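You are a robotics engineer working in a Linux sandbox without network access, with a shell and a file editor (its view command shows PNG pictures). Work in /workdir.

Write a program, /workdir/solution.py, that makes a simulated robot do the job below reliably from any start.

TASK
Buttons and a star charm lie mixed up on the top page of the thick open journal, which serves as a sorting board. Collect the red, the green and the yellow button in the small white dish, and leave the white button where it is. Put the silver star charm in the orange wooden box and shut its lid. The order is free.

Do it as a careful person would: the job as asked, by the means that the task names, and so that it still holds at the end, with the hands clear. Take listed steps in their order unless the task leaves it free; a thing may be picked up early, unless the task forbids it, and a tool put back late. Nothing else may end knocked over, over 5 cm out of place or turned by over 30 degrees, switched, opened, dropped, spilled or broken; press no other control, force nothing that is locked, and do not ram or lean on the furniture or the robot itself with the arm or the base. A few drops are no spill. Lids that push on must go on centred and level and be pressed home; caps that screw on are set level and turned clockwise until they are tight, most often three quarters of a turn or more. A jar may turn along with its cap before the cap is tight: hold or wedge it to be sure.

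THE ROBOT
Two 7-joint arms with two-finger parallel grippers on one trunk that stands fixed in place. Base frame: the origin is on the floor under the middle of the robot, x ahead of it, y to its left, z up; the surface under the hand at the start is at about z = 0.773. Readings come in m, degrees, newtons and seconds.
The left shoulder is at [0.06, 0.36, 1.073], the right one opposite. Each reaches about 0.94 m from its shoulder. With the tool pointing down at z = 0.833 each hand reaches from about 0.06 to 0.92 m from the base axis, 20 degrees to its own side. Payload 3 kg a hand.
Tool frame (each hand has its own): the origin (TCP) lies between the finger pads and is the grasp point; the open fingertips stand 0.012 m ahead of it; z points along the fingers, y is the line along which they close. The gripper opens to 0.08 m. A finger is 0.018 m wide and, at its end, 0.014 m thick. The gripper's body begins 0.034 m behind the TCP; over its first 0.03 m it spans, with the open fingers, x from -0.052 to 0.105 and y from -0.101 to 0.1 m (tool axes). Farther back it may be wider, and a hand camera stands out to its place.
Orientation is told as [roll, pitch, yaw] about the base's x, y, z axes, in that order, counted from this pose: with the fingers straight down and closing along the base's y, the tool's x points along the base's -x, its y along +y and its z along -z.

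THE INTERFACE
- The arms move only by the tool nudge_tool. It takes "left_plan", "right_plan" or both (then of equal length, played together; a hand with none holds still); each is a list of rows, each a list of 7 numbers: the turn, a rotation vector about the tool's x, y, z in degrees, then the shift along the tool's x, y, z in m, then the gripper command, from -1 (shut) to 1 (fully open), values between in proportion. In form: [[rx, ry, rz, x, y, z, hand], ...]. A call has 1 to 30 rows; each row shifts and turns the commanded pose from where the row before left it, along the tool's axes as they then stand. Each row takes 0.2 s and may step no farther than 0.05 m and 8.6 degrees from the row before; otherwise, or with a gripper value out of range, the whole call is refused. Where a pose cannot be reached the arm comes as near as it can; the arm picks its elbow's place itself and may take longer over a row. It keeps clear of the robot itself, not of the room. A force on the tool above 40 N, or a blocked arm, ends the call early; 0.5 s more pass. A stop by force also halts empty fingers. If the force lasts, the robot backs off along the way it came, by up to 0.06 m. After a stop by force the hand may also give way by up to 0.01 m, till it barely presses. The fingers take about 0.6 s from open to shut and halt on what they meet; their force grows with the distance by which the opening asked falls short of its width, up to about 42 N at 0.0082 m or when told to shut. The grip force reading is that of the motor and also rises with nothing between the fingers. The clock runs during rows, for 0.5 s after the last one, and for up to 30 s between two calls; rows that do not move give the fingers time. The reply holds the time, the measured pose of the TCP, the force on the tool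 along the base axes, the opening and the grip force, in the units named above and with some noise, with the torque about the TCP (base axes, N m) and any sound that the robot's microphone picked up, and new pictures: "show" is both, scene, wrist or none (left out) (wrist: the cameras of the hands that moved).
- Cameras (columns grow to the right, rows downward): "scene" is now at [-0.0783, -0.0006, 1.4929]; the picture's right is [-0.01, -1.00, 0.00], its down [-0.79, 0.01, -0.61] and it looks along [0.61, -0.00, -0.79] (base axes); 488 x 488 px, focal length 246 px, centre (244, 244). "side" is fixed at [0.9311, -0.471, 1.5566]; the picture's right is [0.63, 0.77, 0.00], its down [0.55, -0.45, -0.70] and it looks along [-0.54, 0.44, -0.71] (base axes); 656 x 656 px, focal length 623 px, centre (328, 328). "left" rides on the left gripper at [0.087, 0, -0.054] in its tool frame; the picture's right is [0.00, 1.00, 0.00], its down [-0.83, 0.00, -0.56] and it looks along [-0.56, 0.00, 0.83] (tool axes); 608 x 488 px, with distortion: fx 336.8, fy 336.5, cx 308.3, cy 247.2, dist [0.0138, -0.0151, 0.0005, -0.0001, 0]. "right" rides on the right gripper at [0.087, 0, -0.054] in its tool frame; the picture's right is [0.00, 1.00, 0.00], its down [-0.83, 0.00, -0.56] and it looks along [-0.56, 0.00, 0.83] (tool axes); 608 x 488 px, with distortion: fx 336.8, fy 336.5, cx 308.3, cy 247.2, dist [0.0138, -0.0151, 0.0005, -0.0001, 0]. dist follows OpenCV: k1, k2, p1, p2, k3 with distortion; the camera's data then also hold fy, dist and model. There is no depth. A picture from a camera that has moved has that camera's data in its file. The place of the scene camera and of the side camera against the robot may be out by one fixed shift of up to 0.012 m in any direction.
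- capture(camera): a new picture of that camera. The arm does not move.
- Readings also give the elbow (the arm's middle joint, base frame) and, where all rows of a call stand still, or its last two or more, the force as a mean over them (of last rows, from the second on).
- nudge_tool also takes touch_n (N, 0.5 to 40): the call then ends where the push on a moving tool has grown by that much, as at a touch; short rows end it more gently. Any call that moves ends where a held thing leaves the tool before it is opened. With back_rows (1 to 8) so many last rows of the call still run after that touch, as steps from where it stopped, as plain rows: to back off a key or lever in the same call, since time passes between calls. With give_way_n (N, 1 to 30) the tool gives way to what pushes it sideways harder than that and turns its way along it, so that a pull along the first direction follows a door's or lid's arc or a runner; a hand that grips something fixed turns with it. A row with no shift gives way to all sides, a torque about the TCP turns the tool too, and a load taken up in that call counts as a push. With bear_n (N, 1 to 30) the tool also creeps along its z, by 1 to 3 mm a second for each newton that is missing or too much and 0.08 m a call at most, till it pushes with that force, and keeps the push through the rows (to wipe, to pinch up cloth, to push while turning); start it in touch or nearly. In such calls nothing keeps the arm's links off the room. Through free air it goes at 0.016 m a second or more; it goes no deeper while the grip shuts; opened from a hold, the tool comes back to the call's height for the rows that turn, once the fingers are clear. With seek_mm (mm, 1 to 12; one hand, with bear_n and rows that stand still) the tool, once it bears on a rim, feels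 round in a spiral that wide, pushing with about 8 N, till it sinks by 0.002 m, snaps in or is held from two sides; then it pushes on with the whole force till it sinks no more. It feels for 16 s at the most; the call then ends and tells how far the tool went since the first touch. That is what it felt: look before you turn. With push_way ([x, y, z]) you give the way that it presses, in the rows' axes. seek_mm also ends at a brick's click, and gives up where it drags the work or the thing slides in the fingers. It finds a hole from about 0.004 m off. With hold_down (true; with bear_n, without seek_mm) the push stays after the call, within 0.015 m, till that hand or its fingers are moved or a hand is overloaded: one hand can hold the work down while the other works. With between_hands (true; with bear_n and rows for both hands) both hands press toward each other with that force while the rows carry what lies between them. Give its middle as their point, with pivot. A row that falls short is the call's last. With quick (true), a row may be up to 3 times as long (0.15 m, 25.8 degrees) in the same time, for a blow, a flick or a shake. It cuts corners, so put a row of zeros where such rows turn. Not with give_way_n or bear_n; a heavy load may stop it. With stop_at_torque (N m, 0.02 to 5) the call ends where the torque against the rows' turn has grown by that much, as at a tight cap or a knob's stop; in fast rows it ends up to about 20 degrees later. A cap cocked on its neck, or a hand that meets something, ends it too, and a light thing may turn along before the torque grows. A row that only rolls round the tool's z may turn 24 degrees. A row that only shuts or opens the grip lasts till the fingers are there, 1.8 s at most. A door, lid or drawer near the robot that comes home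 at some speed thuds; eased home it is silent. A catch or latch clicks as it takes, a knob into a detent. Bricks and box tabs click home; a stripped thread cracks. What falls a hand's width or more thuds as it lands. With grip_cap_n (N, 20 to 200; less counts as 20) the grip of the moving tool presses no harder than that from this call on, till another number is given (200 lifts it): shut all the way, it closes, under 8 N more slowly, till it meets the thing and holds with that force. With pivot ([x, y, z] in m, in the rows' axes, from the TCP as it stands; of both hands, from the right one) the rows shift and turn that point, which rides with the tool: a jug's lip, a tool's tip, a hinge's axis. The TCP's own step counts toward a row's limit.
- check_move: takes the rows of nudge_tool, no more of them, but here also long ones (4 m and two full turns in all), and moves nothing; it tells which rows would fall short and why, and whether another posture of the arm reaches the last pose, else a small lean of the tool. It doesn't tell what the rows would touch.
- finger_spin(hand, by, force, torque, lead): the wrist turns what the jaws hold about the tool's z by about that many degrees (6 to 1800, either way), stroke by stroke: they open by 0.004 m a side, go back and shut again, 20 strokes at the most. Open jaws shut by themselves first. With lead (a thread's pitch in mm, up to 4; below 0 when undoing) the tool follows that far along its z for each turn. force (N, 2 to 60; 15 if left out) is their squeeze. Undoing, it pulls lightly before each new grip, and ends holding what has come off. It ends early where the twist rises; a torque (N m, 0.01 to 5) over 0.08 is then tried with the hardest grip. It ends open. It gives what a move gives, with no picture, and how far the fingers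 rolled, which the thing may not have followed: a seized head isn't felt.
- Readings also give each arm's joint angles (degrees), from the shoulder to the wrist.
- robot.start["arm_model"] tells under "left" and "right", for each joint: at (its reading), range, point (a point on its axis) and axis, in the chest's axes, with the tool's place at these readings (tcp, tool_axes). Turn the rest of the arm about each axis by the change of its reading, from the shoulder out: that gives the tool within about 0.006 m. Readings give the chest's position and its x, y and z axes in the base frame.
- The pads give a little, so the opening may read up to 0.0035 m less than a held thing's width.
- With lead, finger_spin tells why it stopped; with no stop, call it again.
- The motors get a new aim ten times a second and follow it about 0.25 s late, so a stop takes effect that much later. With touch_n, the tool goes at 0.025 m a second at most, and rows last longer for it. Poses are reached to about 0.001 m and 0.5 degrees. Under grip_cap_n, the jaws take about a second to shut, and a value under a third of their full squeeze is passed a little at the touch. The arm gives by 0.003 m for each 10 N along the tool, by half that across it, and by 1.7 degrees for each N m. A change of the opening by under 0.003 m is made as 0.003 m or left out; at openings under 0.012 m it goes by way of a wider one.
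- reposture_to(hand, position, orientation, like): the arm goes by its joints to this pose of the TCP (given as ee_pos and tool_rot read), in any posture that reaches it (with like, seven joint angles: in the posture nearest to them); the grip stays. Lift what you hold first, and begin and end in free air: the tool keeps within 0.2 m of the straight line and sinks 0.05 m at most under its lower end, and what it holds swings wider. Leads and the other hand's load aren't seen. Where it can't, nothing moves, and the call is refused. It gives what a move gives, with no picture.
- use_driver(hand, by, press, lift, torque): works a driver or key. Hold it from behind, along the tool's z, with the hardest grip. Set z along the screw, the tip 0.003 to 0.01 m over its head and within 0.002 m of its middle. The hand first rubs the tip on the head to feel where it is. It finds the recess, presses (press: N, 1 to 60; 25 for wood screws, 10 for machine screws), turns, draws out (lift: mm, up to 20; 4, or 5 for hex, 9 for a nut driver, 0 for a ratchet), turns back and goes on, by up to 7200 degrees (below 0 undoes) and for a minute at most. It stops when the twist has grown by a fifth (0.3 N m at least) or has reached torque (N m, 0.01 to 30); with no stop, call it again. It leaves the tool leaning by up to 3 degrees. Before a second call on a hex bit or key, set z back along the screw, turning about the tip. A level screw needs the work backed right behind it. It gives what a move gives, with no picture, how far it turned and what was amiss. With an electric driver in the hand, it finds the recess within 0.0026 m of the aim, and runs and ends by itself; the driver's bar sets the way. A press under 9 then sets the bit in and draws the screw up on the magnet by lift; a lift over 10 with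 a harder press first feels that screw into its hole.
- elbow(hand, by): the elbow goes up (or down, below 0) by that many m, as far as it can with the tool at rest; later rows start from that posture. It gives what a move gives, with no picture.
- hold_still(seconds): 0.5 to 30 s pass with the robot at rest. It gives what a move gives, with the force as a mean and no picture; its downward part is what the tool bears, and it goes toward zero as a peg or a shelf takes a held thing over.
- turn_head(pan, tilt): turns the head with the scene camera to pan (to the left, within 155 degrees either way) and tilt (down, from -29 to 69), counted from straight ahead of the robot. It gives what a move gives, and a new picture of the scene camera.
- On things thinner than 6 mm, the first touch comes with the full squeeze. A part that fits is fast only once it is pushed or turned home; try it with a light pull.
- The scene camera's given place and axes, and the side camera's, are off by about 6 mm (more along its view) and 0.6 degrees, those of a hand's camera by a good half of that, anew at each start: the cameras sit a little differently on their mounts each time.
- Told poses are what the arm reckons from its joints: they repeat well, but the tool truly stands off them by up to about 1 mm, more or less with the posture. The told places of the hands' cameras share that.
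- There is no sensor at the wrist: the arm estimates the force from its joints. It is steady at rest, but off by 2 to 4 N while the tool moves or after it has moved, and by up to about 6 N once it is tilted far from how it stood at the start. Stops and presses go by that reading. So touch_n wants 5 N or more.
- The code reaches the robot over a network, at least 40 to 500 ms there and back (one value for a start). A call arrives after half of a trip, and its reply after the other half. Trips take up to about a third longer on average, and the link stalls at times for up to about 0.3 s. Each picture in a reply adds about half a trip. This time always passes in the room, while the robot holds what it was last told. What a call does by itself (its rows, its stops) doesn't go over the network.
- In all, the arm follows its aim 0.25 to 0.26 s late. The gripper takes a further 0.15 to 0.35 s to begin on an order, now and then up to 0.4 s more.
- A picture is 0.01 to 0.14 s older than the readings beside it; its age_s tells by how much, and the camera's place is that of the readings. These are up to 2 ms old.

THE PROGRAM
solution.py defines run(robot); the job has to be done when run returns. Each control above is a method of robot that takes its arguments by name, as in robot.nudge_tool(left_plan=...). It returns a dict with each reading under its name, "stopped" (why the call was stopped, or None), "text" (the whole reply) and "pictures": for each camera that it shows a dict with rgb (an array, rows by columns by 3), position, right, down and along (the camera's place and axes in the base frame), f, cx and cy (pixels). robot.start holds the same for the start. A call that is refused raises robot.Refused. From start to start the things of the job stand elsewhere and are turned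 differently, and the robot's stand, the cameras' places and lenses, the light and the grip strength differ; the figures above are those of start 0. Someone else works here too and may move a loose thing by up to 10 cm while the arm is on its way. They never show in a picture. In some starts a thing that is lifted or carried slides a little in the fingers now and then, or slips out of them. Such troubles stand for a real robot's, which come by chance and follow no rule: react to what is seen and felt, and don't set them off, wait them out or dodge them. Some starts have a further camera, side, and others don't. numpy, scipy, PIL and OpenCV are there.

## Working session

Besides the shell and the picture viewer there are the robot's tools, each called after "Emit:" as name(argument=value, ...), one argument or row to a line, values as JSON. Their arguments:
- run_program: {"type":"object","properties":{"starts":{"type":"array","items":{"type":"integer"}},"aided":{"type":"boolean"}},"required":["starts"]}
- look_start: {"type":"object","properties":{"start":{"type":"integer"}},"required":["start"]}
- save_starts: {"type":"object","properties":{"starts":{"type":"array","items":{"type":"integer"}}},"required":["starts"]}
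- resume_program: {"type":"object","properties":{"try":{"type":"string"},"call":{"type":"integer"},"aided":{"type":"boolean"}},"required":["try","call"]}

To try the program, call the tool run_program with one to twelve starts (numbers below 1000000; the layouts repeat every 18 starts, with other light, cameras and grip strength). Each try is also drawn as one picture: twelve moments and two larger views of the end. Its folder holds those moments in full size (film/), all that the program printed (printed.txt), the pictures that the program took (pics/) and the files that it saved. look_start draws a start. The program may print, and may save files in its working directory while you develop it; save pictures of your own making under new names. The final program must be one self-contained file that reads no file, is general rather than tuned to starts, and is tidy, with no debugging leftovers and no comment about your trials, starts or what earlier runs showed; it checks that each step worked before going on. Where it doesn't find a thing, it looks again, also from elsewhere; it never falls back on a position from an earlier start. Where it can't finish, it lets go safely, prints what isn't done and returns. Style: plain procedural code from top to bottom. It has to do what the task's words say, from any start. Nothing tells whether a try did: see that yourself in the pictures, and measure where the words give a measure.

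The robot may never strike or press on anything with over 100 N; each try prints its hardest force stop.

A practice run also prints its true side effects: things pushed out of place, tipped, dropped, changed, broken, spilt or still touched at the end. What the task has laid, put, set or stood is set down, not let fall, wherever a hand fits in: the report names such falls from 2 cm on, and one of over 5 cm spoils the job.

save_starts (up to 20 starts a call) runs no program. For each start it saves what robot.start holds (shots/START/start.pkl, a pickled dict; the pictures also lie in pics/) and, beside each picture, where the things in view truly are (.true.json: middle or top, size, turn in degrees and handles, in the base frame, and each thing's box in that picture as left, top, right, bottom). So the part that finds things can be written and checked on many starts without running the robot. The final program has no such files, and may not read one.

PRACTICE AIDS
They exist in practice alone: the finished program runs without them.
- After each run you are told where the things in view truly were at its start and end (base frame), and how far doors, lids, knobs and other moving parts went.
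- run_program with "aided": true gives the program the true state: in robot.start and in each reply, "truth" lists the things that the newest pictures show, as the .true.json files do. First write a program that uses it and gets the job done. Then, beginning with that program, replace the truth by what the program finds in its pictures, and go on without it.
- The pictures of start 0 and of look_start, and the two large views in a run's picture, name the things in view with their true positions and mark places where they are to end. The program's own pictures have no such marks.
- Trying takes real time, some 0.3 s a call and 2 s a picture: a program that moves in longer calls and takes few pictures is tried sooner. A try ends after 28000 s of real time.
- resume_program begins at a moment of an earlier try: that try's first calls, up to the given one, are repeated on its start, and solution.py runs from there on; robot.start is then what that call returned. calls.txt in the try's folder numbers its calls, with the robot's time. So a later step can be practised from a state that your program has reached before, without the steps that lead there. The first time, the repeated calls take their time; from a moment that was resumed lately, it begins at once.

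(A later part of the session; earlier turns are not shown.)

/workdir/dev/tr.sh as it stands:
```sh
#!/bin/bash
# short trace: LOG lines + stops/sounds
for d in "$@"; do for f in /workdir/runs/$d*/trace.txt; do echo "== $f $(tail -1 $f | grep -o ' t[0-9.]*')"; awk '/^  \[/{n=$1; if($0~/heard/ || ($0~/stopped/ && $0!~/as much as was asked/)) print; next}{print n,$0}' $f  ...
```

Emit:
run_program(
  starts=[5,6,7,8,9,10],
)

```text
start 5: the program ran to its end; ended at 154 s after 67 calls; force stops 0; side effects: none; picture: runs/007_start5/film.png
truly, at the start (base frame, m): star charm middle [0.72, -0.012, 0.824], turned -90.0 degrees; wooden trinket box middle [0.478, 0.148, 0.774], turned -15.0 degrees; trinket box lid middle [0.491, 0.196, 0.821], turned to 110.0 degrees (shut 0.0, open 110.0); button middle [0.717, -0.074, 0.824], turned -90.0 degrees; trinket dish middle [0.399, -0.16, 0.773], turned 72.0 degrees; button middle [0.774, -0.058, 0.824], turned -90.0 degrees; button middle [0.832, -0.042, 0.824], turned -90.0 degrees; eraser middle [0.62, 0.35, 0.766], turned -70.0 degrees; seahorse chipboard shape middle [0.66, -0.151, 0.775], turned -90.0 degrees; lighthouse chipboard shape middle [0.662, -0.18, 0.775], turned -90.0 degrees; sailing boat chipboard shape middle [0.648, -0.217, 0.775], turned -90.0 degrees; kelp chipboard shape middle [0.65, -0.26, 0.775], turned -90.0 degrees; first journal insert middle [0.764, -0.023, 0.817], turned to -0.0 degrees (shut 0.0, open 180.0); jellyfish chipboard shape middle [0.755, -0.158, 0.775], turned -90.0 degrees; star charm middle [0.505, 0.133, 0.765], turned 34.0 degrees; second journal insert middle [0.766, -0.023, 0.806], turned to -0.0 degrees (shut 0.0, open 175.0)
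truly, at the end (base frame, m): star charm middle [0.476, 0.144, 0.765], turned 58.0 degrees; wooden trinket box middle [0.479, 0.153, 0.774], turned -14.0 degrees; trinket box lid middle [0.479, 0.153, 0.791], turned to -0.0 degrees (shut 0.0, open 110.0); button middle [0.389, -0.153, 0.766], turned -91.0 degrees; trinket dish middle [0.399, -0.161, 0.773], turned 70.0 degrees; button middle [0.403, -0.175, 0.766], turned -73.0 degrees; button middle [0.407, -0.157, 0.769], turned -57.0 degrees; blank hang tag middle [0.635, 0.48, 0.761], turned -88.0 degrees; kelp sticker middle [0.643, -0.404, 0.774], its own corners [[0.629, -0.375, 0.774], [0.629, -0.432, 0.774], [0.657, -0.432, 0.774], [0.657, -0.375, 0.774]], 100% lying open; eraser middle [0.62, 0.35, 0.766], turned -70.0 degrees; glue cap middle [0.762, -0.46, 0.935], turned 162.0 degrees; bone folder middle [0.65, -0.62, 0.776], turned -78.0 degrees; fair winds sticker middle [0.676, -0.404, 0.774], its own corners [[0.664, -0.375, 0.774], [0.664, -0.432, 0.774], [0.688, -0.432, 0.774], [0.688, -0.375, 0.774]], 100% lying open
truly, parts that move: trinket box lid turns from 0 (shut) to 110 (open) degrees: 110 at the start, -0 to 110 on the way, -0 at the end; first journal insert turns from 0 (shut) to 180 (open) degrees: -0 at the start, -0 to -0 on the way, 0 at the end; second journal insert turns from 0 (shut) to 175 (open) degrees: -0 at the start, -0 to -0 on the way, -0 at the end; third journal insert turns from 0 (shut) to 160 (open) degrees: -0 at the start, -0 to -0 on the way, -0 at the end; journal cover turns from 0 (shut) to 190 (open) degrees: 190 at the start, 190 to 190 on the way, 190 at the end
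Done.

start 6: the program ran to its end; ended at 153 s after 67 calls; force stops 0; side effects: none; picture: runs/007_start6/film.png
truly, at the start (base frame, m): star charm middle [0.67, -0.062, 0.824], turned -90.0 degrees; wooden trinket box middle [0.422, 0.264, 0.774], turned -178.0 degrees; trinket box lid middle [0.424, 0.214, 0.821], turned to 110.0 degrees (shut 0.0, open 110.0); button middle [0.667, -0.124, 0.824], turned -90.0 degrees; trinket dish middle [0.39, -0.039, 0.773], turned 108.0 degrees; button middle [0.724, -0.108, 0.824], turned -90.0 degrees; button middle [0.782, -0.092, 0.824], turned -90.0 degrees; first journal insert middle [0.714, -0.073, 0.817], turned to -0.0 degrees (shut 0.0, open 180.0); eraser middle [0.57, 0.3, 0.766], turned -70.0 degrees; seahorse chipboard shape middle [0.61, -0.201, 0.775], turned -90.0 degrees; second journal insert middle [0.716, -0.073, 0.806], turned to -0.0 degrees (shut 0.0, open 175.0); lighthouse chipboard shape middle [0.612, -0.23, 0.775], turned -90.0 degrees; button middle [0.747, -0.04, 0.824], turned -90.0 degrees; third journal insert middle [0.718, -0.076, 0.794], turned to -0.0 degrees (shut 0.0, open 160.0); sailing boat chipboard shape middle [0.598, -0.267, 0.775], turned -90.0 degrees; blank hang tag middle [0.585, 0.43, 0.761], turned -88.0 degrees
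truly, at the end (base frame, m): star charm middle [0.423, 0.271, 0.765], turned -104.0 degrees; wooden trinket box middle [0.422, 0.258, 0.774], turned -176.0 degrees; trinket box lid middle [0.422, 0.258, 0.791], turned to -0.0 degrees (shut 0.0, open 110.0); button middle [0.383, -0.052, 0.766], turned -95.0 degrees; trinket dish middle [0.391, -0.038, 0.773], turned 109.0 degrees; button middle [0.381, -0.032, 0.768], turned -12.0 degrees; button middle [0.407, -0.038, 0.766], turned -56.0 degrees; star charm middle [0.392, 0.264, 0.765], turned -128.0 degrees; glue cap middle [0.712, -0.51, 0.935], turned 162.0 degrees; kelp sticker middle [0.593, -0.454, 0.774], its own corners [[0.579, -0.425, 0.774], [0.579, -0.482, 0.774], [0.607, -0.482, 0.774], [0.607, -0.425, 0.774]], 100% lying open; star charm middle [0.45, 0.268, 0.765], turned -167.0 degrees; blank hang tag middle [0.585, 0.43, 0.761], turned -88.0 degrees; fair winds sticker middle [0.626, -0.454, 0.774], its own corners [[0.614, -0.425, 0.774], [0.614, -0.482, 0.774], [0.638, -0.482, 0.774], [0.638, -0.425, 0.774]], 100% lying open; starfish sticker middle [0.621, -0.392, 0.774], its own corners [[0.601, -0.366, 0.774], [0.601, -0.418, 0.774], [0.651, -0.418, 0.774], [0.651, -0.366, 0.774]], 100% lying open; eraser middle [0.57, 0.3, 0.766], turned -70.0 degrees; kelp chipboard shape middle [0.6, -0.31, 0.775], turned -90.0 degrees
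truly, parts that move: trinket box lid turns from 0 (shut) to 110 (open) degrees: 110 at the start, -0 to 110 on the way, -0 at the end; first journal insert turns from 0 (shut) to 180 (open) degrees: -0 at the start, -0 to -0 on the way, 0 at the end; second journal insert turns from 0 (shut) to 175 (open) degrees: -0 at the start, -0 to -0 on the way, -0 at the end; third journal insert turns from 0 (shut) to 160 (open) degrees: -0 at the start, -0 to -0 on the way, -0 at the end; journal cover turns from 0 (shut) to 190 (open) degrees: 190 at the start, 190 to 190 on the way, 190 at the end
Done.

start 7: the program ran to its end; ended at 160 s after 67 calls; force stops 0; side effects: none; picture: runs/007_start7/film.png
truly, at the start (base frame, m): star charm middle [0.67, -0.012, 0.824], turned -90.0 degrees; wooden trinket box middle [0.344, 0.13, 0.774], turned -40.0 degrees; trinket box lid middle [0.376, 0.168, 0.821], turned to 110.0 degrees (shut 0.0, open 110.0); button middle [0.667, -0.074, 0.824], turned -90.0 degrees; trinket dish middle [0.358, -0.259, 0.773], turned 29.0 degrees; button middle [0.724, -0.058, 0.824], turned -90.0 degrees; button middle [0.782, -0.042, 0.824], turned -90.0 degrees; sailing boat chipboard shape middle [0.598, -0.217, 0.775], turned -90.0 degrees; lighthouse chipboard shape middle [0.612, -0.18, 0.775], turned -90.0 degrees; kelp chipboard shape middle [0.6, -0.261, 0.775], turned -90.0 degrees; seahorse chipboard shape middle [0.61, -0.151, 0.775], turned -90.0 degrees; glue cap middle [0.712, -0.46, 0.935], turned 162.0 degrees; chipboard backing board middle [0.717, -0.202, 0.773], turned -90.0 degrees; jellyfish chipboard shape middle [0.705, -0.158, 0.775], turned -90.0 degrees; starfish sticker middle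 [0.621, -0.342, 0.774], its own corners [[0.601, -0.316, 0.774], [0.601, -0.368, 0.774], [0.651, -0.368, 0.774], [0.651, -0.316, 0.774]], 100% lying open; sea picture sheet middle [0.729, -0.269, 0.775], its own corners [[0.609, -0.189, 0.775], [0.64, -0.382, 0.774], [0.846, -0.346, 0.774], [0.817, -0.159, 0.775]], 100% lying open
truly, at the end (base frame, m): star charm middle [0.344, 0.126, 0.765], turned -3.0 degrees; wooden trinket box middle [0.348, 0.135, 0.774], turned -39.0 degrees; trinket box lid middle [0.348, 0.135, 0.791], turned to -0.0 degrees (shut 0.0, open 110.0); button middle [0.35, -0.272, 0.766], turned -87.0 degrees; trinket dish middle [0.358, -0.259, 0.773], turned 29.0 degrees; button middle [0.351, -0.248, 0.766], turned -41.0 degrees; button middle [0.371, -0.262, 0.766], turned -62.0 degrees; glue cap middle [0.712, -0.46, 0.935], turned 162.0 degrees; blank hang tag middle [0.585, 0.48, 0.761], turned -88.0 degrees; kelp sticker middle [0.593, -0.404, 0.774], its own corners [[0.579, -0.375, 0.774], [0.579, -0.432, 0.774], [0.607, -0.432, 0.774], [0.607, -0.375, 0.774]], 100% lying open; eraser middle [0.57, 0.35, 0.766], turned -70.0 degrees; fair winds sticker middle [0.626, -0.404, 0.774], its own corners [[0.614, -0.375, 0.774], [0.613, -0.432, 0.774], [0.638, -0.432, 0.774], [0.638, -0.375, 0.774]], 100% lying open; bone folder middle [0.6, -0.621, 0.776], turned -78.0 degrees; starfish sticker middle [0.621, -0.342, 0.774], its own corners [[0.601, -0.316, 0.774], [0.601, -0.368, 0.774], [0.651, -0.368, 0.774], [0.651, -0.316, 0.774]], 100% lying open; glue bottle middle [0.712, -0.46, 0.858], turned 162.0 degrees; blank hang tag middle [0.665, 0.48, 0.761], turned -94.0 degrees
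truly, parts that move: trinket box lid turns from 0 (shut) to 110 (open) degrees: 110 at the start, -0 to 110 on the way, -0 at the end; journal cover turns from 0 (shut) to 190 (open) degrees: 190 at the start, 190 to 190 on the way, 190 at the end; first journal insert turns from 0 (shut) to 180 (open) degrees: -0 at the start, -0 to -0 on the way, 0 at the end; second journal insert turns from 0 (shut) to 175 (open) degrees: -0 at the start, -0 to -0 on the way, -0 at the end; third journal insert turns from 0 (shut) to 160 (open) degrees: -0 at the start, -0 to -0 on the way, -0 at the end
Done.

start 8: the program ran to its end; ended at 168 s after 65 calls; force stops 0; side effects: none; picture: runs/007_start8/film.png
truly, at the start (base frame, m): star charm middle [0.62, -0.012, 0.824], turned -90.0 degrees; wooden trinket box middle [0.37, 0.118, 0.774], turned 20.0 degrees; trinket box lid middle [0.353, 0.165, 0.821], turned to 110.0 degrees (shut 0.0, open 110.0); button middle [0.617, -0.074, 0.824], turned -90.0 degrees; trinket dish middle [0.367, -0.142, 0.773], turned -119.0 degrees; button middle [0.674, -0.058, 0.824], turned -90.0 degrees; button middle [0.732, -0.042, 0.824], turned -90.0 degrees; seahorse chipboard shape middle [0.56, -0.151, 0.775], turned -90.0 degrees; lighthouse chipboard shape middle [0.562, -0.18, 0.775], turned -90.0 degrees; sailing boat chipboard shape middle [0.548, -0.217, 0.775], turned -90.0 degrees; kelp chipboard shape middle [0.55, -0.261, 0.775], turned -90.0 degrees; star charm middle [0.4, 0.121, 0.765], turned 69.0 degrees; journal cover middle [0.636, 0.09, 0.81], turned to 190.0 degrees (shut 0.0, open 190.0); first journal insert middle [0.664, -0.023, 0.817], turned to -0.0 degrees (shut 0.0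, open 180.0); jellyfish chipboard shape middle [0.655, -0.158, 0.775], turned -90.0 degrees; eraser middle [0.52, 0.35, 0.766], turned -70.0 degrees
truly, at the end (base frame, m): star charm middle [0.368, 0.13, 0.765], turned 59.0 degrees; wooden trinket box middle [0.366, 0.128, 0.774], turned 22.0 degrees; trinket box lid middle [0.366, 0.128, 0.791], turned to -0.0 degrees (shut 0.0, open 110.0); button middle [0.361, -0.156, 0.766], turned -91.0 degrees; trinket dish middle [0.367, -0.141, 0.773], turned -119.0 degrees; button middle [0.358, -0.134, 0.766], turned -22.0 degrees; button middle [0.383, -0.141, 0.766], turned -59.0 degrees; glue cap middle [0.662, -0.46, 0.935], turned 162.0 degrees; blank hang tag middle [0.535, 0.48, 0.761], turned -88.0 degrees; kelp sticker middle [0.543, -0.404, 0.774], its own corners [[0.529, -0.375, 0.774], [0.529, -0.432, 0.774], [0.557, -0.432, 0.774], [0.557, -0.375, 0.774]], 100% lying open; eraser middle [0.52, 0.35, 0.766], turned -70.0 degrees; fair winds sticker middle [0.576, -0.404, 0.774], its own corners [[0.564, -0.375, 0.774], [0.563, -0.432, 0.774], [0.588, -0.432, 0.774], [0.588, -0.375, 0.774]], 100% lying open; glue bottle middle [0.662, -0.46, 0.858], turned 162.0 degrees; bone folder middle [0.55, -0.621, 0.776], turned -78.0 degrees; starfish sticker middle [0.571, -0.342, 0.774], its own corners [[0.551, -0.316, 0.774], [0.551, -0.368, 0.774], [0.601, -0.368, 0.774], [0.601, -0.316, 0.774]], 100% lying open; blank hang tag middle [0.615, 0.48, 0.761], turned -94.0 degrees
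truly, parts that move: trinket box lid turns from 0 (shut) to 110 (open) degrees: 110 at the start, -0 to 110 on the way, -0 at the end; journal cover turns from 0 (shut) to 190 (open) degrees: 190 at the start, 190 to 190 on the way, 190 at the end; first journal insert turns from 0 (shut) to 180 (open) degrees: -0 at the start, -0 to -0 on the way, 0 at the end; second journal insert turns from 0 (shut) to 175 (open) degrees: -0 at the start, -0 to -0 on the way, -0 at the end; third journal insert turns from 0 (shut) to 160 (open) degrees: -0 at the start, -0 to -0 on the way, -0 at the end
Done.

start 9: the program ran to its end; ended at 164 s after 68 calls; force stops 0; side effects: none; picture: runs/007_start9/film.png
truly, at the start (base frame, m): star charm middle [0.72, -0.012, 0.824], turned -90.0 degrees; wooden trinket box middle [0.438, 0.276, 0.774], turned -5.0 degrees; trinket box lid middle [0.442, 0.326, 0.821], turned to 110.0 degrees (shut 0.0, open 110.0); button middle [0.717, -0.074, 0.824], turned -90.0 degrees; trinket dish middle [0.475, -0.198, 0.773], turned -144.0 degrees; button middle [0.774, -0.058, 0.824], turned -90.0 degrees; button middle [0.832, -0.042, 0.824], turned -90.0 degrees; seahorse chipboard shape middle [0.66, -0.151, 0.775], turned -90.0 degrees; lighthouse chipboard shape middle [0.662, -0.18, 0.775], turned -90.0 degrees; sailing boat chipboard shape middle [0.648, -0.217, 0.775], turned -90.0 degrees; kelp chipboard shape middle [0.65, -0.261, 0.775], turned -90.0 degrees; first journal insert middle [0.764, -0.023, 0.817], turned to -0.0 degrees (shut 0.0, open 180.0); second journal insert middle [0.766, -0.024, 0.806], turned to -0.0 degrees (shut 0.0, open 175.0); jellyfish chipboard shape middle [0.755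, -0.158, 0.775], turned -90.0 degrees; eraser middle [0.62, 0.35, 0.766], turned -70.0 degrees; star charm middle [0.467, 0.266, 0.765], turned 44.0 degrees
truly, at the end (base frame, m): star charm middle [0.44, 0.273, 0.765], turned 104.0 degrees; wooden trinket box middle [0.439, 0.282, 0.774], turned -4.0 degrees; trinket box lid middle [0.438, 0.282, 0.791], turned to -0.0 degrees (shut 0.0, open 110.0); button middle [0.468, -0.211, 0.766], turned -88.0 degrees; trinket dish middle [0.475, -0.198, 0.773], turned -144.0 degrees; button middle [0.465, -0.19, 0.768], turned -38.0 degrees; button middle [0.485, -0.197, 0.769], turned -108.0 degrees; star charm middle [0.41, 0.276, 0.765], turned 5.0 degrees; star charm middle [0.468, 0.272, 0.765], turned 45.0 degrees; blank hang tag middle [0.635, 0.48, 0.761], turned -88.0 degrees; kelp sticker middle [0.643, -0.404, 0.774], its own corners [[0.629, -0.375, 0.774], [0.629, -0.432, 0.774], [0.657, -0.432, 0.774], [0.657, -0.375, 0.774]], 100% lying open; eraser middle [0.62, 0.35, 0.766], turned -70.0 degrees; glue cap middle [0.762, -0.46, 0.935], turned 162.0 degrees; bone folder middle [0.65, -0.621, 0.776], turned -78.0 degrees; fair winds sticker middle [0.676, -0.404, 0.774], its own corners [[0.664, -0.375, 0.774], [0.663, -0.432, 0.774], [0.688, -0.432, 0.774], [0.688, -0.375, 0.774]], 100% lying open
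truly, parts that move: trinket box lid turns from 0 (shut) to 110 (open) degrees: 110 at the start, -0 to 110 on the way, -0 at the end; first journal insert turns from 0 (shut) to 180 (open) degrees: -0 at the start, -0 to -0 on the way, 0 at the end; second journal insert turns from 0 (shut) to 175 (open) degrees: -0 at the start, -0 to -0 on the way, -0 at the end; third journal insert turns from 0 (shut) to 160 (open) degrees: -0 at the start, -0 to -0 on the way, -0 at the end; journal cover turns from 0 (shut) to 190 (open) degrees: 190 at the start, 190 to 190 on the way, 190 at the end
Done.

start 10: the program ran to its end; ended at 161 s after 70 calls; force stops 0; side effects: none; picture: runs/007_start10/film.png
truly, at the start (base frame, m): star charm middle [0.62, -0.062, 0.824], turned -90.0 degrees; wooden trinket box middle [0.425, 0.032, 0.774], turned 81.0 degrees; trinket box lid middle [0.376, 0.04, 0.821], turned to 110.0 degrees (shut 0.0, open 110.0); button middle [0.617, -0.124, 0.824], turned -90.0 degrees; trinket dish middle [0.439, -0.098, 0.773], turned -176.0 degrees; button middle [0.674, -0.108, 0.824], turned -90.0 degrees; button middle [0.732, -0.092, 0.824], turned -90.0 degrees; eraser middle [0.52, 0.3, 0.766], turned -70.0 degrees; journal cover middle [0.636, 0.04, 0.81], turned to 190.0 degrees (shut 0.0, open 190.0); glue cap middle [0.662, -0.51, 0.935], turned 162.0 degrees; ink pad lid middle [0.8, 0.33, 0.777], turned -90.0 degrees; ink pad middle [0.8, 0.33, 0.769], turned -90.0 degrees; blank hang tag middle [0.615, 0.43, 0.761], turned -94.0 degrees; sailing boat chipboard shape middle [0.548, -0.267, 0.775], turned -90.0 degrees; blank hang tag middle [0.69, 0.43, 0.761], turned -87.0 degrees; lighthouse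 chipboard shape middle [0.562, -0.23, 0.775], turned -90.0 degrees
truly, at the end (base frame, m): star charm middle [0.429, 0.033, 0.765], turned 116.0 degrees; wooden trinket box middle [0.419, 0.033, 0.774], turned 81.0 degrees; trinket box lid middle [0.419, 0.033, 0.791], turned to -0.0 degrees (shut 0.0, open 110.0); button middle [0.43, -0.11, 0.766], turned -91.0 degrees; trinket dish middle [0.439, -0.098, 0.773], turned -176.0 degrees; button middle [0.431, -0.087, 0.766], turned -44.0 degrees; button middle [0.454, -0.097, 0.766], turned -64.0 degrees; glue cap middle [0.662, -0.51, 0.935], turned 162.0 degrees; kelp sticker middle [0.543, -0.454, 0.774], its own corners [[0.529, -0.425, 0.774], [0.529, -0.482, 0.774], [0.557, -0.482, 0.774], [0.557, -0.425, 0.774]], 100% lying open; blank hang tag middle [0.535, 0.43, 0.761], turned -88.0 degrees; fair winds sticker middle [0.576, -0.454, 0.774], its own corners [[0.563, -0.425, 0.774], [0.563, -0.482, 0.774], [0.588, -0.482, 0.774], [0.588, -0.425, 0.774]], 100% lying open; starfish sticker middle [0.571, -0.392, 0.774], its own corners [[0.551, -0.366, 0.774], [0.551, -0.418, 0.774], [0.601, -0.418, 0.774], [0.601, -0.366, 0.774]], 100% lying open; glue bottle middle [0.662, -0.51, 0.858], turned 162.0 degrees; eraser middle [0.52, 0.3, 0.766], turned -70.0 degrees; kelp chipboard shape middle [0.55, -0.311, 0.775], turned -90.0 degrees; herring sticker middle [0.62, -0.455, 0.774], its own corners [[0.596, -0.427, 0.774], [0.596, -0.483, 0.774], [0.644, -0.483, 0.774], [0.644, -0.427, 0.774]], 100% lying open
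truly, parts that move: trinket box lid turns from 0 (shut) to 110 (open) degrees: 110 at the start, -0 to 110 on the way, -0 at the end; journal cover turns from 0 (shut) to 190 (open) degrees: 190 at the start, 190 to 190 on the way, 190 at the end; first journal insert turns from 0 (shut) to 180 (open) degrees: -0 at the start, -0 to -0 on the way, 0 at the end; second journal insert turns from 0 (shut) to 175 (open) degrees: -0 at the start, -0 to -0 on the way, -0 at the end; third journal insert turns from 0 (shut) to 160 (open) degrees: -0 at the start, -0 to -0 on the way, -0 at the end
Done.
```

```bash
cd /workdir && dev/tr.sh 007 | grep -E '==|failed|False|None|\] box|lid touched|stopped|spot .* \[\] ' | cut -c1-130; echo; dev/tr.sh 007_start8 | head -24; grep -h grip runs/00[467]*/trace.txt | sort | uniq -c
```

```text
== /workdir/runs/007_start10/trace.txt  t161.2
[18] box [ 0.4214 0.0322 0.7533 169.1926 110. ] yaw 169 rise 5.5 orange 0.90
[30] lid touched True rise -0.6
== /workdir/runs/007_start5/trace.txt  t154.1
[4] spot star [] [0.2, 0.17, 0.11]
[14] box [ 0.4778 0.1494 0.7591 74.975 110. ] yaw 75 rise 0.5 orange 0.95
[26] lid touched True rise 0.5
== /workdir/runs/007_start6/trace.txt  t153.4
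[14] box [ 0.4226 0.2629 0.7585 273.0748 110. ] yaw -87 rise 0.4 orange 0.93
[26] lid touched True rise 1.3
== /workdir/runs/007_start7/trace.txt  t159.9
[5] spot star [] [0.3, 0.19, 0.06]
[15] box [ 0.3454 0.1324 0.7582 50.3304 110. ] yaw 50 rise 0.7 orange 0.95
[27] lid touched True rise -0.4
== /workdir/runs/007_start8/trace.txt  t168.2
[13] box [ 0.3702 0.1211 0.759 109.4652 110. ] yaw 109 rise 0.8 orange 0.95
[25] lid touched True rise -1.5
== /workdir/runs/007_start9/trace.txt  t164.1
[4] spot star [] [0.4, 0.16, 0.13]
[10] touch star rise 0.8 seen False off -0.3 -0.1 yaw -108 pitch 0 pose [ 0.7203 -0.0114 0.823 53.9895]
[15] box [ 0.439 0.2773 0.7602 85.2159 110. ] yaw 85 rise 0.7 orange 0.95
[27] lid touched True rise -0.5

== /workdir/runs/007_start8/trace.txt  t168.2
[4] spot star [([ 0.6208, -0.0114, 0.8223, 53.19 ])] [0.43, 0.27, 0.1]
[4] search star [ 0.6208 -0.0114 0.8223 53.19 ]
[5] spot star [([ 0.6259, -0.0177, 0.8119, 53.8657])] [0.72, 0.21, 0.18]
[6] spot star [([ 0.6188, -0.0115, 0.8242, 53.315 ])] [0.4, 0.16, 0.03]
[8] touch star rise -1.4 seen True off 1.8 -1.6 yaw -37 pitch 0 pose [ 0.6202 -0.0126 0.8228 53.7855]
[10] grip 0.0201
[11] spot box [([ 0.3702, 0.1211, 0.759 , 109.4652, 110. ])] []
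[13] box [ 0.3702 0.1211 0.759 109.4652 110. ] yaw 109 rise 0.8 orange 0.95
[15] put star True at [0.3739 0.1098 0.8096]
[16] spot box [([ 0.3701, 0.1203, 0.7611, 109.6706, 110. ])] []
[17] spot box [([ 0.3721, 0.1173, 0.7596, 109.5316, 110. ])] []
[17] lid box [ 0.3721 0.1173 0.7596 109.5316 110. ] was [ 0.3701 0.1203 0.7611 109.6706 110. ]
 [21] nudge right n17 t67.1 [0.3807, 0.1257, 0.8062] [0.1, 0.3, 19.7] w0.08 ['heard: thud'] 
[25] lid touched True rise -1.5
[26] spot red [([ 0.6179, -0.0748, 0.8215])] []
[26] search red [ 0.6179 -0.0748 0.8215]
[27] spot red [([ 0.6177, -0.0729, 0.8213])] []
[28] spot red [([ 0.618 , -0.0725, 0.8216])] []
[30] touch red rise 0.9 seen True off -0.6 -0.9 yaw 68 pitch 0 pose [ 0.618 -0.073 0.8225]
[32] grip 0.0201
[33] spot dish [([ 0.3676, -0.1414, 0.7593])] []
[35] dish [ 0.3676 -0.1414 0.7593] rise 1.2 pale 0.89
[37] put red True at [ 0.3627 -0.1539 0.8117]
      1 grip 0.0197
      3 grip 0.0198
      1 grip 0.0199
      5 grip 0.02
      7 grip 0.0201
      7 grip 0.0202
     14 grip 0.0203
      2 grip 0.0204
      4 grip 0.0205
      1 grip 0.0207
```

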